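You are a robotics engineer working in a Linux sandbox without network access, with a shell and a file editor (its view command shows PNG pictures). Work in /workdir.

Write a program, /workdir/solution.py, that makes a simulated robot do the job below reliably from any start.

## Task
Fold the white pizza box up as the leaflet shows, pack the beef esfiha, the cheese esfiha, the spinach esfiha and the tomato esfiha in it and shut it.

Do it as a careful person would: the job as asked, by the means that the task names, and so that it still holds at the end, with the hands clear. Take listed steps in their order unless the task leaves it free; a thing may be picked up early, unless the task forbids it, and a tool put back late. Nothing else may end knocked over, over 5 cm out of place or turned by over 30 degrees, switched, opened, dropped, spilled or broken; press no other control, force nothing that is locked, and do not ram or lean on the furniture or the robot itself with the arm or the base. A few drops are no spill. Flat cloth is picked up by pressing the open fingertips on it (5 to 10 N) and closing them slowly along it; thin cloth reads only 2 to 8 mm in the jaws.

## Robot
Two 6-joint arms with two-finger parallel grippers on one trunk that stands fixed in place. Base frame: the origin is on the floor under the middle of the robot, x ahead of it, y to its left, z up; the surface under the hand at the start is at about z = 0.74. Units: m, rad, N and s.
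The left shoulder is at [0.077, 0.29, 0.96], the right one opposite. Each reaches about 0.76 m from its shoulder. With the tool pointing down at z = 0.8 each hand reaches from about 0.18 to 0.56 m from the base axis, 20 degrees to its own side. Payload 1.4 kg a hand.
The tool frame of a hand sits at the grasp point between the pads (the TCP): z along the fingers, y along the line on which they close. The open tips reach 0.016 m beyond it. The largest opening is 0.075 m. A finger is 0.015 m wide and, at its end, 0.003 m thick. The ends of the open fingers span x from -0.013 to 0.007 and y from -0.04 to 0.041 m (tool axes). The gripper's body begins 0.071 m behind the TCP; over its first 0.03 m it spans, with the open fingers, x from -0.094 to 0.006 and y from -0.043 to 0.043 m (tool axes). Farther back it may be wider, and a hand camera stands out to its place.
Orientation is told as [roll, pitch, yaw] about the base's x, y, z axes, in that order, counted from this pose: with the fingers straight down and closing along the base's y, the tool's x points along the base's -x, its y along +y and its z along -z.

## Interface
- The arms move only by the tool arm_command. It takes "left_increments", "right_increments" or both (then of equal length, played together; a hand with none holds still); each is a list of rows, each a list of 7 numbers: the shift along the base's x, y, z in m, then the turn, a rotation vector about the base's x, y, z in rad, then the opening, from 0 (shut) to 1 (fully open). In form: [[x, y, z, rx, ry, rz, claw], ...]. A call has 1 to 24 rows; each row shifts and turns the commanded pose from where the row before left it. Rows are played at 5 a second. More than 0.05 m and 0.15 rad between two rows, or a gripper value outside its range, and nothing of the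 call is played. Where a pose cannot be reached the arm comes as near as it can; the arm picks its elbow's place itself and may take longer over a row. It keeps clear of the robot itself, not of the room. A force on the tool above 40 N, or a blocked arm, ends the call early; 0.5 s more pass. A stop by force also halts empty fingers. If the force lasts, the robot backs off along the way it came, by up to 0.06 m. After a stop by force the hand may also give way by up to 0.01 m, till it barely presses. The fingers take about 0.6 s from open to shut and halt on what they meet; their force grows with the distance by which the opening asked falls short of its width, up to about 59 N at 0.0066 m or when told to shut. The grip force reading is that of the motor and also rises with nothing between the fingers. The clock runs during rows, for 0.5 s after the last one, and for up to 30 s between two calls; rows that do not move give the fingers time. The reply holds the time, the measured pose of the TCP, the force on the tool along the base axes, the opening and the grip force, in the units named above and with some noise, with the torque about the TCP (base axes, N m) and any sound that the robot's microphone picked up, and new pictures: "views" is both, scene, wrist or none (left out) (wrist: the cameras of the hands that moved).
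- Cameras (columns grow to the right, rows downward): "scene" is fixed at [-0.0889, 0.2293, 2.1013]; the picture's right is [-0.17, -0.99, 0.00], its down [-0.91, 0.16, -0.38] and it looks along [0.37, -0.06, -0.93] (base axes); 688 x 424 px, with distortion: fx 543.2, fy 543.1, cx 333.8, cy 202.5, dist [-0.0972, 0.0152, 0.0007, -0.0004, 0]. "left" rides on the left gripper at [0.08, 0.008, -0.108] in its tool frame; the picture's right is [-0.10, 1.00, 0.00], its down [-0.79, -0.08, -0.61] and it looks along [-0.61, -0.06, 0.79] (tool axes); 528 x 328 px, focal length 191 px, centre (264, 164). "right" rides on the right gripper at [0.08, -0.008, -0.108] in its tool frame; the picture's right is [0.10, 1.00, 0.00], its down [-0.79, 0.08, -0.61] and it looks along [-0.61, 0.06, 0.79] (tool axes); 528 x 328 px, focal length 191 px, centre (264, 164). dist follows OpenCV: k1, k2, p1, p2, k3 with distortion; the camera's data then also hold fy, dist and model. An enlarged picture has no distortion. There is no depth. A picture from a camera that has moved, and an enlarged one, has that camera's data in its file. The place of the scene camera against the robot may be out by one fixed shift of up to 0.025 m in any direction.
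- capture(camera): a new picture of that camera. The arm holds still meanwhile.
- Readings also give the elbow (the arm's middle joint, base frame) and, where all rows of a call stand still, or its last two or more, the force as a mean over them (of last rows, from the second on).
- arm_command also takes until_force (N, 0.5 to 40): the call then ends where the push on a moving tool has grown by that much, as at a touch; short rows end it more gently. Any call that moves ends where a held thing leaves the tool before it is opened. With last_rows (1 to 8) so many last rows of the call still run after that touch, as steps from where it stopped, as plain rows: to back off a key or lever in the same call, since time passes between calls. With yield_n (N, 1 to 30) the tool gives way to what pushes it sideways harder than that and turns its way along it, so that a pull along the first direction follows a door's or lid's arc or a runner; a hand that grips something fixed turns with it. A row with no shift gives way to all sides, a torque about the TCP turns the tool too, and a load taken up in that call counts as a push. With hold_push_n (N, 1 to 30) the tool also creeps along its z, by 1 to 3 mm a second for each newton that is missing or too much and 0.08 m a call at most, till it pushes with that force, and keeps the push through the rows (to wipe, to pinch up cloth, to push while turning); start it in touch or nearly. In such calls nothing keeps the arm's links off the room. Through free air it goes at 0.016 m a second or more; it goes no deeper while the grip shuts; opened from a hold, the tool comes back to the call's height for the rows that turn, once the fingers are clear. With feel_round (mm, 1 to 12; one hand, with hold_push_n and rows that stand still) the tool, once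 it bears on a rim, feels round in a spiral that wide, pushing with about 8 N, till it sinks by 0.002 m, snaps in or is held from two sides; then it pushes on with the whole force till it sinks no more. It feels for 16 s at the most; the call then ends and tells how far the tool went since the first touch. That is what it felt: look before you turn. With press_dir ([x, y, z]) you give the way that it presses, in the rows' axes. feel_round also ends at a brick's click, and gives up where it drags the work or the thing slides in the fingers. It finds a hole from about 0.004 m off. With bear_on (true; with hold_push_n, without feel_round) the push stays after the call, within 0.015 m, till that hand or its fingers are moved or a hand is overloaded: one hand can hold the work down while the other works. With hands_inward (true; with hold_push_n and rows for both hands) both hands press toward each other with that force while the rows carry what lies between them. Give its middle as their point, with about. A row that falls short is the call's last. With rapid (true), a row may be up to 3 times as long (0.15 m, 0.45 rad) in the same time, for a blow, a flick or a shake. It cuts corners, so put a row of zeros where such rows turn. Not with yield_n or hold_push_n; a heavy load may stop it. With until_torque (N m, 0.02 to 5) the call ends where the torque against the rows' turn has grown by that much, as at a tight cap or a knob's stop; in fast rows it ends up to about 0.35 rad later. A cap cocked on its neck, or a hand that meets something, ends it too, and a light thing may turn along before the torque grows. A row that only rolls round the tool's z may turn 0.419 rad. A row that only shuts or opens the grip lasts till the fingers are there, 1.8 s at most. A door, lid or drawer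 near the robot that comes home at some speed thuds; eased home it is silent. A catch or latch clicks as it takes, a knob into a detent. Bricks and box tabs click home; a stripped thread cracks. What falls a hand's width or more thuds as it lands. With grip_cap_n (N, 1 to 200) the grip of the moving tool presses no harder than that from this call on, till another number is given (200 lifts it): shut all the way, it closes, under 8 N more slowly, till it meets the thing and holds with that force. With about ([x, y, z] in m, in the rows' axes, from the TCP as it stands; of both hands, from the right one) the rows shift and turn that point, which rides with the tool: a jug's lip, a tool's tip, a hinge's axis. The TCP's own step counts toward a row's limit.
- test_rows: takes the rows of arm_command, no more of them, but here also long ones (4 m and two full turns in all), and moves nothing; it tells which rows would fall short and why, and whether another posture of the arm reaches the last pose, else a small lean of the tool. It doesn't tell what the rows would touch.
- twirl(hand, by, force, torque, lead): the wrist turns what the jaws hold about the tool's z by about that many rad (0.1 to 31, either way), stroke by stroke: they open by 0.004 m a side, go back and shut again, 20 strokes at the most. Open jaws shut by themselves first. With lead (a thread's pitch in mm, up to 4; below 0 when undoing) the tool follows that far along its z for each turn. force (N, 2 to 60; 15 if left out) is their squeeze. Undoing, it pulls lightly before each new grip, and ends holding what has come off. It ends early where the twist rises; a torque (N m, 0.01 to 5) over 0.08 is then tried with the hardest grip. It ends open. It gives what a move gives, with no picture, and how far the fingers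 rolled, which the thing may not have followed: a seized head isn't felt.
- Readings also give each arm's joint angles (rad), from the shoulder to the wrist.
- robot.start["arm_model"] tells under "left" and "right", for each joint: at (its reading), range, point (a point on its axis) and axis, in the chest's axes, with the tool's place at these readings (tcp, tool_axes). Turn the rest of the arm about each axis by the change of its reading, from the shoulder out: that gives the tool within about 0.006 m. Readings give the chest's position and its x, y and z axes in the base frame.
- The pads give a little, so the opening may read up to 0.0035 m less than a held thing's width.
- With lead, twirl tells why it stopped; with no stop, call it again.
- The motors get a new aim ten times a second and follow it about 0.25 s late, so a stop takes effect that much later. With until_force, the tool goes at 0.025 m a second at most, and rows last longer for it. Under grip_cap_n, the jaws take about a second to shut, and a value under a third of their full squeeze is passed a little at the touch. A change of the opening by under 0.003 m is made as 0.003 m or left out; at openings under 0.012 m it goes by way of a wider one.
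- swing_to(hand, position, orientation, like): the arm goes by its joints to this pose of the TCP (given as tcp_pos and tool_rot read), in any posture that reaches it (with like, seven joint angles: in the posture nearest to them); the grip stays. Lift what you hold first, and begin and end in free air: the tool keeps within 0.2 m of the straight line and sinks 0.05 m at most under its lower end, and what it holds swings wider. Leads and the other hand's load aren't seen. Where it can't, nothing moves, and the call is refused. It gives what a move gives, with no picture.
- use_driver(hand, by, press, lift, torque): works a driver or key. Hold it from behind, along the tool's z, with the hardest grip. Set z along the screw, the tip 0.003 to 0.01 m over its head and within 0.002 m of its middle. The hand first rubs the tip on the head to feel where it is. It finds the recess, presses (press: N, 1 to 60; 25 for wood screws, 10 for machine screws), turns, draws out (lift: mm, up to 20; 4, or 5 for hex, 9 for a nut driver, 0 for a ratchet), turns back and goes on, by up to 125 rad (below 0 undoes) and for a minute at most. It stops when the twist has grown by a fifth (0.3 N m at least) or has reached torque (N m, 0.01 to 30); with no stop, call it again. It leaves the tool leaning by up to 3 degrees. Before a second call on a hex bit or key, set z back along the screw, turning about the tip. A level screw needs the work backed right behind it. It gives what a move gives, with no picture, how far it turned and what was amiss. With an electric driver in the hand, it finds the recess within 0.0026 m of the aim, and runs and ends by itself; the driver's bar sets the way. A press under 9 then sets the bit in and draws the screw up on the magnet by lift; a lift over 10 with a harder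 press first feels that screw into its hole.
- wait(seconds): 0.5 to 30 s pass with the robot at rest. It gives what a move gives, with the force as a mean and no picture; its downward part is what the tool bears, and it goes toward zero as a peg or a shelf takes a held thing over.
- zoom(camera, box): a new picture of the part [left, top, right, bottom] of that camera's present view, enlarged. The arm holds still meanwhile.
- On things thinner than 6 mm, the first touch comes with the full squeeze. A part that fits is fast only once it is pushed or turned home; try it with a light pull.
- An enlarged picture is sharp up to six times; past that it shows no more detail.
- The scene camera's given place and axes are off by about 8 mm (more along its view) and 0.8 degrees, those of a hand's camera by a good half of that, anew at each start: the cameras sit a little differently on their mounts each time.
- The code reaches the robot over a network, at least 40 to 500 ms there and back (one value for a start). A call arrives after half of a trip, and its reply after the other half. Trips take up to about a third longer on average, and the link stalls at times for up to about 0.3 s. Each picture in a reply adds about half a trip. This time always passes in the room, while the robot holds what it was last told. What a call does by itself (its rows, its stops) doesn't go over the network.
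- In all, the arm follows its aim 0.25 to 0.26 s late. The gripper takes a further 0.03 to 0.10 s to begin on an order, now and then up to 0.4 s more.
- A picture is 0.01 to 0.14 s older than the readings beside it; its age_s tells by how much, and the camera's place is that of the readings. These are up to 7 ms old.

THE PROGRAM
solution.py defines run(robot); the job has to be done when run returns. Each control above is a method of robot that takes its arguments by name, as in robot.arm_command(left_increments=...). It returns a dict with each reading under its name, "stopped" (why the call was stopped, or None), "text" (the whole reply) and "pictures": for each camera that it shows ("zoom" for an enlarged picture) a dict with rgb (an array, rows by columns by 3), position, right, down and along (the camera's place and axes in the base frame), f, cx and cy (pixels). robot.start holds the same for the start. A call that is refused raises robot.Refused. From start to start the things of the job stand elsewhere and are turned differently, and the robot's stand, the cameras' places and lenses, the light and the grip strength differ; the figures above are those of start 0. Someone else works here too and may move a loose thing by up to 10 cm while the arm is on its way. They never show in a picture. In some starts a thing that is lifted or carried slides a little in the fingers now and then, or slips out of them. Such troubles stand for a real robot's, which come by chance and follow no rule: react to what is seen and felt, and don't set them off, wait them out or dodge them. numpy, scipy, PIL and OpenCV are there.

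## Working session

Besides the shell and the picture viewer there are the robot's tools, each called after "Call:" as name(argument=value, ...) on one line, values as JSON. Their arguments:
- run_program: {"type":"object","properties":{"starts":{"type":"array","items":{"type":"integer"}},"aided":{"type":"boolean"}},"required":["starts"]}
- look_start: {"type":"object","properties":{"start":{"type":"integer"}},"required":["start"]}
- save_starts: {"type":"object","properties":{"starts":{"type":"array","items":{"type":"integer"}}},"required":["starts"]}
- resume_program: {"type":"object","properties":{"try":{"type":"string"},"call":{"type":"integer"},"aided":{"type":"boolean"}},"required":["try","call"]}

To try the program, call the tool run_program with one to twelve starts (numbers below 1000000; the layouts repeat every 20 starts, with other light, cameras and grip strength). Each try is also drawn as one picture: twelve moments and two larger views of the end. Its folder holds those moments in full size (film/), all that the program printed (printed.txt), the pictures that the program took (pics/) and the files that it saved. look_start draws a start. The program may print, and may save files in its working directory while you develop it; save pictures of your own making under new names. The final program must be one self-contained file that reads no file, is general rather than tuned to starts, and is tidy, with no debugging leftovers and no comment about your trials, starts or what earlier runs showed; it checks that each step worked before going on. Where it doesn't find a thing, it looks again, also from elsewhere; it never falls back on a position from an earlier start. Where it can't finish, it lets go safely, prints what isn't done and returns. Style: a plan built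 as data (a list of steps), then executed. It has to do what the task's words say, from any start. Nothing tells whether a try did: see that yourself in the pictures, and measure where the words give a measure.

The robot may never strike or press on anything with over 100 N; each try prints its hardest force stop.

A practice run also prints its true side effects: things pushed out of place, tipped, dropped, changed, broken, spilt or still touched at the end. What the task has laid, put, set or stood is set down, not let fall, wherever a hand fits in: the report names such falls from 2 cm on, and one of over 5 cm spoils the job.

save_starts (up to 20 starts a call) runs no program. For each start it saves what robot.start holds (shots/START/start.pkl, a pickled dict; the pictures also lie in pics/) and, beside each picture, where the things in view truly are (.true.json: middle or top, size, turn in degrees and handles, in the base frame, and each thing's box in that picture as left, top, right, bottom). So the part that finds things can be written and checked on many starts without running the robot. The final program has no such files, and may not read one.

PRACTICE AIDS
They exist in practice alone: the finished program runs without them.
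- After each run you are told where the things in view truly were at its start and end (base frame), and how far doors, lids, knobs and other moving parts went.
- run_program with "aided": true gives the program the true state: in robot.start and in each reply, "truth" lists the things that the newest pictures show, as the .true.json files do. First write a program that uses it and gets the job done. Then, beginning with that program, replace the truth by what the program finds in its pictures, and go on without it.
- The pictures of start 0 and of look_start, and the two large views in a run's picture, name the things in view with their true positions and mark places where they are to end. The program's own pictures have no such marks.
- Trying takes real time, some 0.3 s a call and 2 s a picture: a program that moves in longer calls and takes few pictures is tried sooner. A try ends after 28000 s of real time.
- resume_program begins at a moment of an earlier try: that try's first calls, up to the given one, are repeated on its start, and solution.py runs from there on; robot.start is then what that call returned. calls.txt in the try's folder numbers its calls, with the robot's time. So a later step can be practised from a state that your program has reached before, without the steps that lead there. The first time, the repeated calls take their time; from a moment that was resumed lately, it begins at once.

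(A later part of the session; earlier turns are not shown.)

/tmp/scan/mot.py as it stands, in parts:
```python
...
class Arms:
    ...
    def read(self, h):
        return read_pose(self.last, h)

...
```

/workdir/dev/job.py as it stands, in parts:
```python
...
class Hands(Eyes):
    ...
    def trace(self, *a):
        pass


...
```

Call:
run_program(starts=[327,324,325,204], aided=true)

```text
start 327: the program ran to its end; ended at 788 s after 435 calls; force stops 1, the hardest at 43 N; side effects: none; picture: runs/094_start327/film.png
truly, at the start (base frame, m): white pizza box middle [0.377, 0.209, 0.741], turned -1.0 degrees; beef esfiha middle [0.501, -0.133, 0.752], turned 68.0 degrees; white pizza box inside top [0.377, 0.211, 0.743], turned -1.0 degrees; cheese esfiha middle [0.417, -0.159, 0.752], turned 138.0 degrees; spinach esfiha middle [0.376, -0.081, 0.752], turned -152.0 degrees; tomato esfiha middle [0.291, -0.107, 0.752], turned -82.0 degrees; white pizza box front wall middle [0.375, 0.088, 0.741], turned to -0.0 degrees (shut 90.0, open 0.0); esfiha tray middle [0.396, -0.12, 0.744], turned 68.0 degrees; white pizza box wall top middle [0.374, 0.061, 0.741], turned to -0.0 degrees (shut 90.0, open 0.0); white pizza box left side middle [0.261, 0.211, 0.741], turned to 0.0 degrees (shut 90.0, open 0.0); white pizza box left front ear middle [0.259, 0.089, 0.741], turned to -0.0 degrees (shut 90.0, open 0.0); white pizza box inner wall middle [0.374, 0.034, 0.741], turned to 0.0 degrees (shut 90.0, open 0.0); white pizza box right side middle [0.493, 0.207, 0.741], turned to 0.0 degrees (shut 90.0, open 0.0); white pizza box right front ear middle [0.49, 0.085, 0.741], turned to -0.0 degrees (shut 90.0, open 0.0); white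 pizza box back wall middle [0.379, 0.33, 0.741], turned to -0.0 degrees (shut 90.0, open 0.0); white pizza box left back ear middle [0.264, 0.332, 0.741], turned to 0.0 degrees (shut 90.0, open 0.0)
truly, at the end (base frame, m): white pizza box middle [0.381, 0.121, 0.742], turned -6.0 degrees; beef esfiha middle [0.501, -0.133, 0.752], turned 68.0 degrees; white pizza box inside top [0.381, 0.123, 0.743], turned -6.0 degrees; cheese esfiha middle [0.417, -0.159, 0.752], turned 138.0 degrees; spinach esfiha middle [0.376, -0.081, 0.752], turned -152.0 degrees; tomato esfiha middle [0.291, -0.107, 0.752], turned -82.0 degrees; white pizza box left back ear middle [0.326, 0.22, 0.766], turned to 89.8 degrees (shut 90.0, open 0.0); white pizza box right back ear middle [0.455, 0.207, 0.766], turned to 89.4 degrees (shut 90.0, open 0.0); white pizza box back wall middle [0.394, 0.241, 0.742], turned to -0.0 degrees (shut 90.0, open 0.0); white pizza box lid middle [0.406, 0.356, 0.741], turned to 0.0 degrees (shut 90.0, open 0.0); white pizza box right lid wing middle [0.491, 0.35, 0.76], turned to 93.4 degrees (shut 90.0, open 0.0); white pizza box left lid wing middle [0.301, 0.37, 0.742], turned to 0.3 degrees (shut 90.0, open 0.0); white pizza box left side middle [0.29, 0.131, 0.766], turned to 89.2 degrees (shut 90.0, open 0.0); white pizza box right side middle [0.473, 0.111, 0.766], turned to 88.8 degrees (shut 90.0, open 0.0); white pizza box lid flap middle [0.417, 0.466, 0.742], turned to 0.3 degrees (shut 90.0, open 0.0); white pizza box wall top middle [0.371, 0.028, 0.79], turned to 80.0 degrees (shut 90.0, open 0.0)
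truly, parts that move: white pizza box front wall turns from 90 (shut) to 0 (open) degrees: -0 at the start, -2.2 to 90.7 on the way, 89.5 at the end; white pizza box wall top turns from 90 (shut) to 0 (open) degrees: -0 at the start, -0.4 to 97.3 on the way, 80 at the end; white pizza box left side turns from 90 (shut) to 0 (open) degrees: 0 at the start, 0 to 145.1 on the way, 89.2 at the end; white pizza box left front ear turns from 90 (shut) to 0 (open) degrees: -0 at the start, -24.9 to 160.5 on the way, 89.6 at the end; white pizza box inner wall turns from 90 (shut) to 0 (open) degrees: 0 at the start, 0 to 111.8 on the way, 99 at the end; white pizza box right side turns from 90 (shut) to 0 (open) degrees: 0 at the start, 0 to 146.1 on the way, 88.8 at the end; white pizza box right front ear turns from 90 (shut) to 0 (open) degrees: -0 at the start, -27.8 to 155.4 on the way, 89.6 at the end; white pizza box back wall turns from 90 (shut) to 0 (open) degrees: -0 at the start, -1.9 to 0.5 on the way, -0 at the end
While trying to fold in the near wing: the edge slipped off the finger.
While trying to fold in the near wing: stopped in row 6 (right hand): the force on the tool passed its limit at 43 N (the readings are from after the stop) (hand on the other arm); the commanded pose is now the measured one.
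GAVE UP the box is not to be seen
TIME 881 cpu 115 sim 788 {'arm_command': 637, 'wait': 84, 'capture': 30, 'zoom': 11}

start 324: the program ran to its end; ended at 1043 s after 565 calls; force stops 0; side effects: none; picture: runs/094_start324/film.png
truly, at the start (base frame, m): white pizza box middle [0.304, 0.214, 0.741], turned -24.0 degrees; beef esfiha middle [0.242, -0.148, 0.752], turned -86.0 degrees; white pizza box inside top [0.305, 0.216, 0.743], turned -24.0 degrees; cheese esfiha middle [0.305, -0.087, 0.752], turned -16.0 degrees; spinach esfiha middle [0.377, -0.138, 0.752], turned 54.0 degrees; tomato esfiha middle [0.441, -0.077, 0.752], turned 124.0 degrees; esfiha tray middle [0.341, -0.113, 0.744], turned -86.0 degrees; white pizza box front wall middle [0.255, 0.104, 0.741], turned to -0.0 degrees (shut 90.0, open 0.0); white pizza box wall top middle [0.244, 0.079, 0.741], turned to -0.0 degrees (shut 90.0, open 0.0); white pizza box right front ear middle [0.359, 0.055, 0.741], turned to -0.0 degrees (shut 90.0, open 0.0); white pizza box right side middle [0.41, 0.167, 0.741], turned to 0.0 degrees (shut 90.0, open 0.0); white pizza box inner wall middle [0.233, 0.054, 0.741], turned to 0.0 degrees (shut 90.0, open 0.0); white pizza box left side middle [0.198, 0.261, 0.741], turned to 0.0 degrees (shut 90.0, open 0.0); white pizza box back wall middle [0.353, 0.325, 0.741], turned to -0.0 degrees (shut 90.0, open 0.0); white pizza box right back ear middle [0.458, 0.277, 0.741], turned to 0.0 degrees (shut 90.0, open 0.0); white pizza box left back ear middle [0.248, 0.371, 0.741], turned to 0.0 degrees (shut 90.0, open 0.0)
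truly, at the end (base frame, m): white pizza box middle [0.362, 0.177, 0.741], turned 0.0 degrees; beef esfiha middle [0.243, -0.143, 0.752], turned -86.0 degrees; white pizza box inside top [0.362, 0.178, 0.743], turned 0.0 degrees; cheese esfiha middle [0.307, -0.083, 0.752], turned -16.0 degrees; spinach esfiha middle [0.378, -0.133, 0.752], turned 54.0 degrees; tomato esfiha middle [0.442, -0.074, 0.752], turned 124.0 degrees; white pizza box left front ear middle [0.297, 0.085, 0.768], turned to 91.7 degrees (shut 90.0, open 0.0); white pizza box inner wall middle [0.361, 0.002, 0.742], turned to 0.1 degrees (shut 90.0, open 0.0); white pizza box wall top middle [0.361, 0.028, 0.742], turned to -0.0 degrees (shut 90.0, open 0.0); white pizza box front wall middle [0.361, 0.056, 0.742], turned to 0.4 degrees (shut 90.0, open 0.0); white pizza box right front ear middle [0.426, 0.082, 0.768], turned to 88.2 degrees (shut 90.0, open 0.0); esfiha tray middle [0.343, -0.109, 0.744], turned -86.0 degrees; white pizza box left side middle [0.269, 0.177, 0.766], turned to 84.2 degrees (shut 90.0, open 0.0); white pizza box left lid wing middle [0.259, 0.417, 0.742], turned to 0.1 degrees (shut 90.0, open 0.0); white pizza box lid middle [0.365, 0.413, 0.741], turned to -0.0 degrees (shut 90.0, open 0.0); white pizza box right side middle [0.456, 0.176, 0.766], turned to 85.6 degrees (shut 90.0, open 0.0)
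truly, parts that move: white pizza box front wall turns from 90 (shut) to 0 (open) degrees: -0 at the start, -1.9 to 1.5 on the way, 0.4 at the end; white pizza box wall top turns from 90 (shut) to 0 (open) degrees: -0 at the start, -0.3 to 0.5 on the way, -0 at the end; white pizza box right front ear turns from 90 (shut) to 0 (open) degrees: -0 at the start, -28.6 to 154.7 on the way, 88.2 at the end; white pizza box right side turns from 90 (shut) to 0 (open) degrees: 0 at the start, 0 to 146.9 on the way, 85.6 at the end; white pizza box inner wall turns from 90 (shut) to 0 (open) degrees: 0 at the start, 0 to 1.1 on the way, 0.1 at the end; white pizza box left side turns from 90 (shut) to 0 (open) degrees: 0 at the start, 0 to 145.2 on the way, 84.2 at the end; white pizza box back wall turns from 90 (shut) to 0 (open) degrees: -0 at the start, -0.8 to 0.4 on the way, 0 at the end; white pizza box right back ear turns from 90 (shut) to 0 (open) degrees: 0 at the start, -28.6 to 158.8 on the way, 90.1 at the end
While trying to roll the front wall over the ears: the edge slipped off the finger.
While trying to roll the front wall over the ears: the edge slipped off the finger.
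While trying to roll the front wall over the ears: the edge slipped off the finger.
While trying to roll the front wall over the ears: the edge slipped off the finger.
While trying to roll the front wall over the ears: the edge slipped off the finger.
While trying to roll the front wall over the ears: the edge slipped off the finger.
While trying to roll the front wall over the ears: the edge slipped off the finger.
While trying to roll the front wall over the ears: the edge slipped off the finger.
GAVE UP 8 tries to roll the front wall over the ears have failed
TIME 1153 cpu 179 sim 1043 {'arm_command': 808, 'wait': 106, 'capture': 44, 'zoom': 11}

start 325: the program ran to its end; ended at 1178 s after 637 calls; force stops 0; side effects: none; picture: runs/094_start325/film.png
truly, at the start (base frame, m): white pizza box middle [0.507, 0.164, 0.741], turned -1.0 degrees; beef esfiha middle [0.556, -0.124, 0.752], turned 78.0 degrees; white pizza box inside top [0.507, 0.166, 0.743], turned -1.0 degrees; cheese esfiha middle [0.478, -0.165, 0.752], turned 148.0 degrees; spinach esfiha middle [0.423, -0.096, 0.752], turned -142.0 degrees; tomato esfiha middle [0.345, -0.137, 0.752], turned -72.0 degrees; white pizza box left front ear middle [0.389, 0.044, 0.741], turned to -0.0 degrees (shut 90.0, open 0.0); white pizza box left side middle [0.391, 0.166, 0.741], turned to 0.0 degrees (shut 90.0, open 0.0); white pizza box front wall middle [0.505, 0.043, 0.741], turned to -0.0 degrees (shut 90.0, open 0.0); white pizza box left back ear middle [0.394, 0.286, 0.741], turned to 0.0 degrees (shut 90.0, open 0.0); white pizza box wall top middle [0.504, 0.016, 0.741], turned to -0.0 degrees (shut 90.0, open 0.0); white pizza box inner wall middle [0.503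, -0.011, 0.741], turned to 0.0 degrees (shut 90.0, open 0.0); white pizza box back wall middle [0.509, 0.285, 0.741], turned to -0.0 degrees (shut 90.0, open 0.0); esfiha tray middle [0.451, -0.131, 0.744], turned 78.0 degrees; white pizza box right front ear middle [0.62, 0.039, 0.741], turned to -0.0 degrees (shut 90.0, open 0.0); white pizza box right side middle [0.623, 0.161, 0.741], turned to 0.0 degrees (shut 90.0, open 0.0)
truly, at the end (base frame, m): white pizza box middle [0.366, 0.104, 0.741], turned -3.0 degrees; white pizza box inside top [0.366, 0.106, 0.743], turned -3.0 degrees; white pizza box left back ear middle [0.306, 0.201, 0.766], turned to 89.4 degrees (shut 90.0, open 0.0); white pizza box back wall middle [0.371, 0.201, 0.766], turned to 87.6 degrees (shut 90.0, open 0.0); white pizza box left lid wing middle [0.279, 0.113, 0.767], turned to 89.5 degrees (shut 90.0, open 0.0); white pizza box left side middle [0.274, 0.109, 0.766], turned to 89.6 degrees (shut 90.0, open 0.0); white pizza box lid middle [0.366, 0.111, 0.786], turned to 94.5 degrees (shut 90.0, open 0.0); white pizza box right back ear middle [0.435, 0.194, 0.766], turned to 89.4 degrees (shut 90.0, open 0.0); white pizza box right lid wing middle [0.452, 0.104, 0.767], turned to 91.7 degrees (shut 90.0, open 0.0); white pizza box wall top middle [0.361, 0.011, 0.79], turned to 79.5 degrees (shut 90.0, open 0.0); white pizza box right side middle [0.457, 0.099, 0.766], turned to 89.6 degrees (shut 90.0, open 0.0); white pizza box lid flap middle [0.361, 0.019, 0.763], turned to 85.3 degrees (shut 90.0, open 0.0); white pizza box inner wall middle [0.361, 0.014, 0.767], turned to 99.5 degrees (shut 90.0, open 0.0); white pizza box front wall middle [0.361, 0.007, 0.766], turned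 to 89.5 degrees (shut 90.0, open 0.0); white pizza box right front ear middle [0.423, 0.007, 0.766], turned to 89.6 degrees (shut 90.0, open 0.0); esfiha tray middle [0.451, -0.131, 0.744], turned 78.0 degrees
truly, parts that move: white pizza box left front ear turns from 90 (shut) to 0 (open) degrees: -0 at the start, -25.5 to 162.9 on the way, 89.6 at the end; white pizza box left side turns from 90 (shut) to 0 (open) degrees: 0 at the start, 0 to 145.3 on the way, 89.6 at the end; white pizza box front wall turns from 90 (shut) to 0 (open) degrees: -0 at the start, -1.4 to 90.8 on the way, 89.5 at the end; white pizza box left back ear turns from 90 (shut) to 0 (open) degrees: 0 at the start, -25.4 to 163.5 on the way, 89.4 at the end; white pizza box wall top turns from 90 (shut) to 0 (open) degrees: -0 at the start, -0.5 to 97.1 on the way, 79.5 at the end; white pizza box inner wall turns from 90 (shut) to 0 (open) degrees: 0 at the start, 0 to 109.9 on the way, 99.5 at the end; white pizza box back wall turns from 90 (shut) to 0 (open) degrees: -0 at the start, -0.4 to 90.5 on the way, 87.6 at the end; white pizza box right front ear turns from 90 (shut) to 0 (open) degrees: -0 at the start, -24.2 to 154.2 on the way, 89.6 at the end
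TIME 1258 cpu 141 sim 1178 {'arm_command': 937, 'wait': 118, 'capture': 48, 'zoom': 11}

start 204: the program ran to its end; ended at 1154 s after 565 calls; force stops 0; side effects: none; picture: runs/094_start204/film.png
truly, at the start (base frame, m): white pizza box middle [0.304, 0.214, 0.741], turned -24.0 degrees; beef esfiha middle [0.242, -0.148, 0.752], turned -86.0 degrees; white pizza box inside top [0.305, 0.216, 0.743], turned -24.0 degrees; cheese esfiha middle [0.305, -0.087, 0.752], turned -16.0 degrees; spinach esfiha middle [0.377, -0.138, 0.752], turned 54.0 degrees; tomato esfiha middle [0.441, -0.077, 0.752], turned 124.0 degrees; white pizza box right side middle [0.41, 0.167, 0.741], turned to 0.0 degrees (shut 90.0, open 0.0); white pizza box right front ear middle [0.359, 0.055, 0.741], turned to -0.0 degrees (shut 90.0, open 0.0); white pizza box front wall middle [0.255, 0.104, 0.741], turned to -0.0 degrees (shut 90.0, open 0.0); white pizza box right back ear middle [0.458, 0.277, 0.741], turned to 0.0 degrees (shut 90.0, open 0.0); white pizza box back wall middle [0.353, 0.325, 0.741], turned to -0.0 degrees (shut 90.0, open 0.0); white pizza box wall top middle [0.244, 0.079, 0.741], turned to -0.0 degrees (shut 90.0, open 0.0); white pizza box inner wall middle [0.233, 0.054, 0.741], turned to 0.0 degrees (shut 90.0, open 0.0); white pizza box left side middle [0.198, 0.261, 0.741], turned to 0.0 degrees (shut 90.0, open 0.0); esfiha tray middle [0.341, -0.113, 0.744], turned -86.0 degrees; white pizza box left front ear middle [0.149, 0.15, 0.741], turned to -0.0 degrees (shut 90.0, open 0.0)
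truly, at the end (base frame, m): white pizza box middle [0.363, 0.175, 0.741], turned -1.0 degrees; beef esfiha middle [0.242, -0.148, 0.752], turned -86.0 degrees; white pizza box inside top [0.363, 0.176, 0.743], turned -1.0 degrees; cheese esfiha middle [0.306, -0.088, 0.752], turned -16.0 degrees; spinach esfiha middle [0.378, -0.138, 0.752], turned 54.0 degrees; tomato esfiha middle [0.441, -0.078, 0.752], turned 124.0 degrees; white pizza box inner wall middle [0.36, -0.001, 0.742], turned to 0.1 degrees (shut 90.0, open 0.0); white pizza box left front ear middle [0.298, 0.082, 0.767], turned to 89.7 degrees (shut 90.0, open 0.0); white pizza box wall top middle [0.36, 0.026, 0.742], turned to -0.1 degrees (shut 90.0, open 0.0); white pizza box front wall middle [0.361, 0.054, 0.742], turned to 0.1 degrees (shut 90.0, open 0.0); white pizza box right front ear middle [0.426, 0.079, 0.768], turned to 87.6 degrees (shut 90.0, open 0.0); esfiha tray middle [0.342, -0.113, 0.744], turned -86.0 degrees; white pizza box left side middle [0.27, 0.176, 0.766], turned to 87.1 degrees (shut 90.0, open 0.0); white pizza box left lid wing middle [0.262, 0.416, 0.742], turned to 0.1 degrees (shut 90.0, open 0.0); white pizza box lid middle [0.367, 0.411, 0.742], turned to -0.0 degrees (shut 90.0, open 0.0); white pizza box right side middle [0.457, 0.173, 0.766], turned to 85.4 degrees (shut 90.0, open 0.0)
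truly, parts that move: white pizza box right side turns from 90 (shut) to 0 (open) degrees: 0 at the start, 0 to 145.4 on the way, 85.4 at the end; white pizza box right front ear turns from 90 (shut) to 0 (open) degrees: -0 at the start, -25.7 to 154.4 on the way, 87.6 at the end; white pizza box front wall turns from 90 (shut) to 0 (open) degrees: -0 at the start, -1.4 to 1.6 on the way, 0.1 at the end; white pizza box right back ear turns from 90 (shut) to 0 (open) degrees: 0 at the start, -25.7 to 158.4 on the way, 90.1 at the end; white pizza box back wall turns from 90 (shut) to 0 (open) degrees: -0 at the start, -1.1 to 0.5 on the way, 0 at the end; white pizza box wall top turns from 90 (shut) to 0 (open) degrees: -0 at the start, -0.4 to 0.4 on the way, -0.1 at the end; white pizza box inner wall turns from 90 (shut) to 0 (open) degrees: 0 at the start, 0 to 0.9 on the way, 0.1 at the end; white pizza box left side turns from 90 (shut) to 0 (open) degrees: 0 at the start, 0 to 146.6 on the way, 87.1 at the end
While trying to roll the front wall over the ears: the edge slipped off the finger.
While trying to roll the front wall over the ears: the edge slipped off the finger.
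While trying to roll the front wall over the ears: the edge slipped off the finger.
While trying to roll the front wall over the ears: the edge slipped off the finger.
While trying to roll the front wall over the ears: the edge slipped off the finger.
While trying to roll the front wall over the ears: the edge slipped off the finger.
While trying to roll the front wall over the ears: the edge slipped off the finger.
While trying to roll the front wall over the ears: the edge slipped off the finger.
GAVE UP 8 tries to roll the front wall over the ears have failed
TIME 1205 cpu 176 sim 1154 {'arm_command': 848, 'wait': 114, 'capture': 52, 'zoom': 12}
```

```bash
cd /workdir
for s in 204 324; do echo "#### $s"; awk '/== roll/{p=1} p' runs/094_start$s/trace.txt | grep -v " see \| locate \| place " | cut -c1-150 | head -34; done
```

```text
#### 204
== roll the front wall over the ears 0.2 @298 757s
298 plan (0.209632407814494, array([ 0.,  1., 10., 15., 10.]), array([-0.6, 39.4])) 
306 felt l [-2.8 41.8  4.3] F [-1. -1.  9.] [12.   7.6  0.9] bearF=90 [ 2.9 11.4  1.7]
312 felt r [   0.  -207.6    6.5] F [-4. -2.  8.] [4.  7.7 7.4]  [ 3.4 11.7  1.8]
313 in r [   3.2 -164.5    2.8] F [ 5.  2. -2.]   [ 3.4 12.7  1.8]
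314 prise r [   1.7 -163.5    4.1] F [-1. -1. -2.] [ 1.7 33.5  1.1]  [ 3.4 12.9  1.8]
315 BACK OFF the edge slipped off the finger
323 box [349. 187.   7.] [ 2.1 11.2  1.7] 
327 box [346. 188.   8.] [-0.7 11.5  2. ] 
== roll the front wall over the ears 0.2 @327 805s
327 plan (0.31983429148413206, array([ 0.,  1.,  5., 15., 10.]), array([-0., 40.])) 
336 felt l [-1.9 41.4  3.6] F [-1. -0.  7.] [16.   6.8 -0.4]  [ 2.1 13.5  2. ]
342 felt r [   0.4 -207.4    5.8] F [-0.  0. 11.] [4.  8.8 7.4]  [ 2.4 14.   2. ]
343 in r [   1.2 -166.2    0.6] F [ 2. -0.  1.]   [ 2.1 14.8  2.2]
344 prise r [   0.9 -165.1    1.6] F [-4. -3.  1.] [ 0.9 31.9 -1.4]  [ 2.1 15.   2.2]
345 BACK OFF the edge slipped off the finger
353 box [348. 189.   7.] [ 1.1 13.1  1.3] 
357 box [348. 189.   8.] [ 1.3 13.1  1.9] 
== roll the front wall over the ears 0.2 @357 862s
357 plan (0.4997751385377072, array([-20.,   1.,  10.,  15.,  20.]), array([-0.7, 39.4])) 
365 felt l [-0.5 43.9  3.7] F [-2.  1.  8.] [12.   6.8  0.3]  [ 0.8 12.7  1.8]
371 felt r [  19.3 -207.1    4.9] F [-2. -1. 10.] [4.  7.5 6.3]  [ 1.  13.   1.8]
372 in r [  22.6 -164.5    3. ] F [-3. -3.  0.]   [ 0.3 13.6  1.8]
373 prise r [  22.6 -163.6    4.6] F [-5. -3.  1.] [ 2.6 33.4  1.6]  [ 0.3 13.8  1.9]
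374 BACK OFF the edge slipped off the finger
382 box [345. 189.   7.] [ 0.4 12.2  1.6] 
386 box [343. 192.   8.] [-2.3 15.   2.4] 
== roll the front wall over the ears 2.2 @386 907s
386 plan (0.28, 'right', 'sideN', array([  0.,  -0., -20.])) 
393 pinched r [-93.  -39.9  25.1] F [-0.  1.  0.] 2.3 sideN=90 [ 0.8 15.4  1.9]
MOVED 394 white pizza [24. -2.  1.]
400 box [367. 188.   1.] [ 0.4 13.   1.7] 
400 plan (0.696072989812583, array([ 0.,  1., 10., 15., 10.]), array([-28.5,  35.3])) 
408 felt l [-24.   43.    3.7] F [3. 0. 7.] [12.   6.7  0.1] sideN=87 [ 1.1 13.3  2.2]
#### 324
== roll the front wall over the ears 0.2 @295 721s
295 plan (0.21057014649538958, array([ 0.,  1., 10., 15., 10.]), array([-0.5, 39.3])) 
304 felt l [-2.9 41.   4.2] F [-1. -2.  8.] [16.   8.7  0.3] bearF=90 [ 1.7 10.3  0.9]
310 felt r [  -0.7 -208.9    8.4] F [1. 1. 6.] [4.  8.  9.2]  [ 2.  10.7  1. ]
MOVED 311 tomato esfi [-1. 12.  0.]
311 in r [  -0.  -168.5    2.2] F [-5. -4.  2.]  inner=0 [ 2.1 11.8  1.2]
312 prise r [  -0.4 -161.8    4.4] F [ 4.  2. -1.] [-0.4 35.2  1.4]  [ 2.1 11.8  1.2]
313 BACK OFF the edge slipped off the finger
321 box [350. 187.   7.] [ 0.9 10.3  1. ] 
325 box [349. 187.   8.] [-0.3 10.2  1.1] 
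== roll the front wall over the ears 0.2 @325 770s
325 plan (0.30844626647688045, array([ 0.,  1., 10., 15., 10.]), array([ 0.1, 40. ])) 
334 felt l [-0.5 41.8  3.5] F [-0. -0.  7.] [16.   6.7 -0.5]  [ 1.3 12.5  1.4]
340 felt r [   0.7 -206.7    6.1] F [-3. -3. 13.] [4.  9.8 8. ]  [ 1.5 12.8  1.5]
341 in r [   1.3 -164.2    2. ] F [ 2.  0. -0.]   [ 1.3 13.8  1.6]
342 prise r [   0.8 -162.     4.1] F [-4. -3.  1.] [ 0.8 35.   1.1]  [ 1.3 13.8  1.6]
343 BACK OFF the edge slipped off the finger
351 box [350. 188.   7.] [ 0.1 10.7  0.9] 
355 box [351. 188.   8.] [ 1.1 11.3  1.3] 
== roll the front wall over the ears 0.2 @355 819s
355 plan (0.4474395953023391, array([-20.,   1.,  10.,  15.,  10.]), array([ 0.1, 40. ])) 
364 felt l [ 0.5 44.   3.5] F [-1. -0. 12.] [16.   9.1  0.1]  [ 1.1 11.7  1.4]
372 felt r [  23.4 -207.9    3.6] F [ 0.  1. 15.] [12.  12.   4.2]  [ 1.4 11.9  1.4]
373 in r [  18.3 -204.1    1.9] F [  4. -10.   2.]   [ 1.1 12.2  1.5]
374 prise r [  18.1 -204.2    2. ] F [ 6. -9. -2.] [-1.9 -7.2 -1. ]  [ 1.1 12.2  1.5]
375 prise r [  18.6 -203.9    3.2] F [  2. -12.  -4.] [-1.4 -6.9 -1.3]  [ 1.1 12.2  1.5]
376 prise r [  18.5 -203.9    4.6] F [  3. -12.  -4.] [-1.5 -6.9 -0.4] front=1 [ 1.1 12.2  1.5]
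377 prise r [  24.  -159.    14.1] F [ 3.  2. -0.] [ 4.  38.   9.1] front=0 [ 1.1 12.2  1.5]
378 BACK OFF the edge slipped off the finger
386 box [350. 188.   7.] [-0.3 10.7  1. ] 
390 box [348. 189.   8.] [-1.6 12.   1.3] inner=0(+6)
== roll the front wall over the ears 2.2 @390 876s
390 plan (0.31, 'left', 'sideN', array([  1.,   0., -20.])) 
396 pinched l [-91.8   0.5  23.8] F [ 1. -1.  1.] 2.4 sideN=89 [ 1.3 11.6  1.5]
```

```bash
cd /workdir; grep -n "TRAY" dev/*.py | grep -v "^dev/\(t[0-9]\|e[0-9]\|final\|job_\|p[0-9]\)" | cut -c1-210; python3 - <<'E'
import glob,re,numpy as np
rows=[]
for f in glob.glob('/workdir/runs/0[89][0-9]_*/trace.txt'):
    L=open(f).read().split('\n'); step=''
    for i,l in enumerate(L):
        if l.startswith('== '): step=re.sub(r' [\d.]+ @.*','',l[3:])
        m=re.match(r'\d+ felt (\w) \[[^\]]*\] F \[[^\]]*\] \[([^\]]*)\]',l)
        if m and i+1<len(L):
            prise=' in ' in L[i+1] or ' in ' in (L[i+2] if 'MOVED' in L[i+1] else '')
            slipped=False
            for k in L[i+1:i+16]:
                if k.startswith('=='): break
                slipped|='slipped' in k
            rows.append((f.split('/')[-2],step,prise,slipped,float(m[2].split()[2])))
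for pr in (True,False):
    for sl in (False,True):
        v=np.array([r[4] for r in rows if r[2]==pr and r[3]==sl and r[1]])
        if len(v): print('prise' if pr else 'hold','slipped' if sl else 'ok',len(v),np.round(np.percentile(v,[0,1,5,50,95,99,100]),1))
from collections import Counter
print(Counter((r[0][4:],r[1][-14:]) for r in rows if r[2] and r[3]))
print([(r[0][4:],r[1][-12:],r[4]) for r in rows if r[2] and abs(r[4])>4 and not r[3]])
E
```

```text
dev/find.py:7:TRAY = vec(.15, .0775)
dev/find.py:8:TRAY_CORNERS = vec((1, 1, 1), (-1, 1, 1), (-1, -1, 1), (1, -1, 1)) * (*TRAY, .006)
dev/find.py:9:TRAY_SIDES = np.roll(TRAY_CORNERS, -1, 0) - TRAY_CORNERS
dev/find.py:10:TRAY_RIM = (TRAY_CORNERS[:, None] + TRAY_SIDES[:, None] * np.linspace(.01, .99, 30)[:, None]).reshape(-1, 3)
dev/find.py:72:    places = places[(np.abs(apply(inv(places), food)[..., :2]) < TRAY - .02).all((1, 2))]
dev/find.py:73:    return best_places(view, places, TRAY_RIM, np.repeat(TRAY_SIDES, 30, 0), np.zeros(120, bool), .008, 1)[0] if len(places) else None
dev/rig.py:97:        pts += [apply(self.tray, TRAY_RIM)] if self.tray is not None else []
dev/steps.py:53:            room.append((np.abs(apply(inv(self.tray), pts[..., ~high, :])[..., :2]) - TRAY).max(-1).min(-1) - .015)
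prise ok 233 [-2.  -1.1 -0.4  1.   3.3  6.3 15.1]
prise slipped 26 [-5.1 -4.6 -2.9  4.8  7.8  8.9  9.2]
hold ok 606 [-3.9 -2.4 -1.5  0.5  6.4 11.3 14.4]
hold slipped 26 [-0.6 -0.6 -0.5  0.1  2.6  4.4  5. ]
Counter({('start204', ' over the ears'): 8, ('start324', ' over the ears'): 8, ('start28', 'n the far wing'): 3, ('start57', 'n the far wing'): 1, ('start46', ' over the ears'): 1, ('start46', ' the near wing'): 1, ('start32', ' over the ears'): 1, ('start327', ' the near wing'): 1, ('start55', ' the near wing'): 1, ('start66', ' over the ears'): 1})
[('start72', 'ar side wall', 15.1), ('start72', 'the far wing', 8.3), ('start72', 'he near wing', 5.4), ('start72', ' and the lid', 6.7), ('start72', ' and the lid', 4.6), ('start32', 'ar side wall', 4.2)]
```

```bash
cd /workdir; awk '/== fold in the far wing/{p=1} p' runs/094_start327/trace.txt | grep -v " place " | cut -c1-140 | tail -48
```

```text
358 locate (0.83, 102, 11.1) [-10.1   6.6   0.7]
358 box [380. 125.  -1.] [-9.9  5.6  0.7] 
== fold in the near wing 2.3 @358 759s
358 plan ('left', [2.31], array([10.,  0.,  5., 15.]), array([ -4.4, 188.8])) 
363 see (0.94, 43) [-10.    5.6   0.6]
366 felt r [ -7.1 188.7   4.3] F [-3. -6.  7.] [8.  6.4 0.5] wingF=94 [-12.1   6.7   0.6]
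369 see (0.95, 45) [-12.1   6.7   0.6]
375 felt l [-141.4  249.9    1.4] F [ 1. -2.  4.] [16.   6.2  0.9]  [-12.2   6.7   0.6]
376 in l [-131.1  243.5    2.1] F [-10.   4.  -5.]  wingN=2 [-11.3   6.6   0.7]
377 prise l [-131.3  243.7    3.1] F [-15.  -0.  -7.] [-4.7 -2.3  1. ] wingN=4 [-11.2   6.6   0.9]
378 prise l [-131.3  243.9    3.5] F [-13.   0.  -2.] [-4.7 -2.1  0.3]  [-11.1   6.4   1.1]
379 prise l [-131.3  243.9    3.5] F [-14.   0.  -3.] [-4.7 -2.1 -0. ]  [-11.1   6.4   1.1]
380 prise l [-129.9  244.8    5. ] F [-17.  -0.   2.] [-3.3 -1.2  1.5] wingN=5 [-10.6   6.4   1.2]
381 prise l [-129.1  245.3    6.4] F [-16.   1.  -2.] [-2.9 -0.7 -1.1] wingN=7 [-10.2   6.1   1.5]
382 prise l [-125.7  247.2   10.5] F [-12.   1.  -5.] [-0.4  1.2 -1.1] wingN=10 [-8.2  5.8  2.8]
383 prise l [-121.6  249.7   14.3] F [-10.   3.  -6.] [ 2.1  3.7 -1.9] wingN=15 [-5.7  5.5  3.9]
384 prise l [-76.2 256.7  20.8] F [ 0.  1. -2.] [45.5 10.7  0.2] wingN=0 [-2.6  5.2  5.4]
385 BACK OFF the edge slipped off the finger
394 locate (0.84, 107, 9.1) [-2.6  5.7  5.3]
394 box [372. 127.  -5.] [-9.3  6.4  1. ] 
398 locate (0.9, 79, 22.3) [-9.3  6.5  1. ]
398 box [367. 127.  -6.] [-13.5   6.    0.4] wingF=93(+0)
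== fold in the near wing 2.5 @398 827s
398 plan ('left', [2.82], array([10.,  0.,  5., 15.]), array([-16. , 205.4])) 
STOP 400 stopped in row 6 (right hand): the force on the tool passed its limit at 43 N (the reading
400 BACK OFF stopped in row 6 (right hand): the force on the tool passed its limit at 43 N (t
HEARD 407 left : row 12 (row 12: joint 4 at its end (1 is at the shoulder); short by 0.009 m and 0.035 rad)
407 BACK OFF a pose is out of reach
HEARD 408 left : row 1 (row 1: joint 4 at its end (1 is at the shoulder); short by 0.019 m and 0.105 rad)
HEARD 409 left : row 1 (row 1: joint 4 at its end (1 is at the shoulder); short by 0.026 m and 0.07 rad)
HEARD 413 left : row 1 (row 1: joint 4 at its end (1 is at the shoulder); short by 0.019 m and 0.087 rad)
HEARD 415 left : row 1 (row 1: joint 4 at its end (1 is at the shoulder); short by 0.029 m and 0.14 rad)
415 BACK OFF a pose is out of reach
HEARD 416 left : row 1 (row 1: joint 4 at its end (1 is at the shoulder); short by 0.02 m and 0.087 rad)
HEARD 417 left : row 1 (row 1: joint 4 at its end (1 is at the shoulder); short by 0.026 m and 0.052 rad)
HEARD 421 left : row 1 (row 1: joint 4 at its end (1 is at the shoulder); short by 0.019 m and 0.087 rad)
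HEARD 422 left : row 1 (row 1: joint 4 at its end (1 is at the shoulder); short by 0.029 m and 0.14 rad)
422 BACK OFF a pose is out of reach
HEARD 423 left : row 1 (row 1: joint 4 at its end (1 is at the shoulder); short by 0.019 m and 0.105 rad)
HEARD 424 left : row 1 (row 1: joint 4 at its end (1 is at the shoulder); short by 0.025 m and 0.07 rad)
HEARD 427 left : row 1 (row 1: joint 4 at its end (1 is at the shoulder); short by 0.029 m and 0.14 rad)
HEARD 429 left : row 1 (row 1: joint 4 at its end (1 is at the shoulder); short by 0.031 m and 0.14 rad)
429 BACK OFF a pose is out of reach
HEARD 430 left : row 1 (row 1: joint 4 at its end (1 is at the shoulder); short by 0.019 m and 0.087 rad)
HEARD 431 left : row 1 (row 1: joint 4 at its end (1 is at the shoulder); short by 0.024 m and 0.07 rad)
HEARD 435 left : row 1 (row 1: joint 4 at its end (1 is at the shoulder); short by 0.018 m and 0.087 rad)
GAVE UP the box is not to be seen
TIME 881 cpu 115 sim 788 {'arm_command': 637, 'wait': 84, 'capture': 30, 'zoom': 11}
```

```bash
cd /workdir/dev; ls -la *.py | head -80; wc -l kin.py model.py vis.py world.py space.py find.py rig.py eyes.py job.py steps.py main.py; cp final_093.py ../solution.py; ls ../runs | tail -8
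```

```text
-rw-r--r-- 1 agent agent   1158 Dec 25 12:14 ba.py
-rw-r--r-- 1 agent agent   1681 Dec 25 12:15 ba2.py
-rw-r--r-- 1 agent agent   1936 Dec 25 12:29 devlib.py
-rw-r--r-- 1 agent agent   5752 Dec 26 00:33 devrig.py
-rw-r--r-- 1 agent agent   1003 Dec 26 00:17 dry.py
-rw-r--r-- 1 agent agent    922 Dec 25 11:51 e1.py
-rw-r--r-- 1 agent agent   1563 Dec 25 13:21 e10.py
-rw-r--r-- 1 agent agent   2609 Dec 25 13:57 e11.py
-rw-r--r-- 1 agent agent   1340 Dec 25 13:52 e12.py
-rw-r--r-- 1 agent agent    112 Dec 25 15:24 e13.py
-rw-r--r-- 1 agent agent   1760 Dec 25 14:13 e14.py
-rw-r--r-- 1 agent agent   1962 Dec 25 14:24 e15.py
-rw-r--r-- 1 agent agent   2136 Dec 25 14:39 e16.py
-rw-r--r-- 1 agent agent    911 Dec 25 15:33 e17.py
-rw-r--r-- 1 agent agent    187 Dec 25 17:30 e18.py
-rw-r--r-- 1 agent agent    683 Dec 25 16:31 e19.py
-rw-r--r-- 1 agent agent    866 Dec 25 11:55 e2.py
-rw-r--r-- 1 agent agent    397 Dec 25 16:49 e20.py
-rw-r--r-- 1 agent agent     42 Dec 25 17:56 e21.py
-rw-r--r-- 1 agent agent    151 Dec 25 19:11 e22.py
-rw-r--r-- 1 agent agent    704 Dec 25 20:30 e23.py
-rw-r--r-- 1 agent agent    654 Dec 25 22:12 e24.py
-rw-r--r-- 1 agent agent   2659 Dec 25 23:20 e25.py
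-rw-r--r-- 1 agent agent    500 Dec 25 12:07 e3.py
-rw-r--r-- 1 agent agent     83 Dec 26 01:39 e30.py
-rw-r--r-- 1 agent agent    176 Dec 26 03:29 e31.py
-rw-r--r-- 1 agent agent    859 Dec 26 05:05 e32.py
-rw-r--r-- 1 agent agent   1041 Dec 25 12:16 e4.py
-rw-r--r-- 1 agent agent    938 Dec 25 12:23 e5.py
-rw-r--r-- 1 agent agent    820 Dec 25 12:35 e6.py
-rw-r--r-- 1 agent agent   1863 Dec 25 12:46 e7.py
-rw-r--r-- 1 agent agent   2637 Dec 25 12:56 e8.py
-rw-r--r-- 1 agent agent   1475 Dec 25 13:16 e9.py
-rw-r--r-- 1 agent agent    255 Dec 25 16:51 ed.py
-rw-r--r-- 1 agent agent   7845 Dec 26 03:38 eyes.py
-rw-r--r-- 1 agent agent   2678 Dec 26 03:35 final.py
-rw-r--r-- 1 agent agent 104607 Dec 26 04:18 final_089.py
-rw-r--r-- 1 agent agent 104782 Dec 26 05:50 final_093.py
-rw-r--r-- 1 agent agent   5051 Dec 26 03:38 find.py
-rw-r--r-- 1 agent agent  39232 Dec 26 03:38 job.py
-rw-r--r-- 1 agent agent  14856 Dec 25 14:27 job_rock.py
-rw-r--r-- 1 agent agent  21686 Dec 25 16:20 job_twistwing.py
-rw-r--r-- 1 agent agent   5057 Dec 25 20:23 kin.py
-rw-r--r-- 1 agent agent    517 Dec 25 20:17 lg.py
-rw-r--r-- 1 agent agent    450 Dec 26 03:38 main.py
-rw-r--r-- 1 agent agent   3117 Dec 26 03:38 model.py
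-rw-r--r-- 1 agent agent    390 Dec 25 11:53 mont.py
-rw-r--r-- 1 agent agent   2806 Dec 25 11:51 mot.py
-rw-r--r-- 1 agent agent   2130 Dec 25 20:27 p1.py
-rw-r--r-- 1 agent agent    772 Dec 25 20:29 p2.py
-rw-r--r-- 1 agent agent   2189 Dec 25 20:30 p3.py
-rw-r--r-- 1 agent agent   2546 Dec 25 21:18 p4.py
-rw-r--r-- 1 agent agent    562 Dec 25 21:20 p5.py
-rw-r--r-- 1 agent agent    943 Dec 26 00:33 replay.py
-rw-r--r-- 1 agent agent  10356 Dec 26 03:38 rig.py
-rw-r--r-- 1 agent agent    909 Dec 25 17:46 scan.py
-rw-r--r-- 1 agent agent   5451 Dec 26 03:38 space.py
-rw-r--r-- 1 agent agent   6757 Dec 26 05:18 steps.py
-rw-r--r-- 1 agent agent    626 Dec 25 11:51 t1.py
-rw-r--r-- 1 agent agent   1126 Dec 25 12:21 t10.py
-rw-r--r-- 1 agent agent    607 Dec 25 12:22 t11.py
-rw-r--r-- 1 agent agent    843 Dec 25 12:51 t12.py
-rw-r--r-- 1 agent agent    678 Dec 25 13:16 t13.py
-rw-r--r-- 1 agent agent    421 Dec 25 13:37 t14.py
-rw-r--r-- 1 agent agent   3015 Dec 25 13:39 t15.py
-rw-r--r-- 1 agent agent   3020 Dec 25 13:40 t16.py
-rw-r--r-- 1 agent agent    451 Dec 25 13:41 t17.py
-rw-r--r-- 1 agent agent    926 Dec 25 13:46 t18.py
-rw-r--r-- 1 agent agent   1043 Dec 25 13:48 t19.py
-rw-r--r-- 1 agent agent    880 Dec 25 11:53 t2.py
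-rw-r--r-- 1 agent agent    681 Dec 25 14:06 t20.py
-rw-r--r-- 1 agent agent    649 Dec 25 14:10 t21.py
-rw-r--r-- 1 agent agent    342 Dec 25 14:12 t22.py
-rw-r--r-- 1 agent agent    471 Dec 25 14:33 t23.py
-rw-r--r-- 1 agent agent    800 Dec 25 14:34 t24.py
-rw-r--r-- 1 agent agent    754 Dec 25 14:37 t25.py
-rw-r--r-- 1 agent agent   4650 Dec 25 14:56 t26.py
-rw-r--r-- 1 agent agent   1129 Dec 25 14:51 t27.py
-rw-r--r-- 1 agent agent   3051 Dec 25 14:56 t28.py
-rw-r--r-- 1 agent agent    858 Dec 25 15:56 t29.py
   136 kin.py
    57 model.py
   272 vis.py
   161 world.py
   107 space.py
    85 find.py
   184 rig.py
   150 eyes.py
   621 job.py
   124 steps.py
    14 main.py
  1911 total
093_start337
093_start341
093_start342
093_start343
094_start204
094_start324
094_start325
094_start327
```

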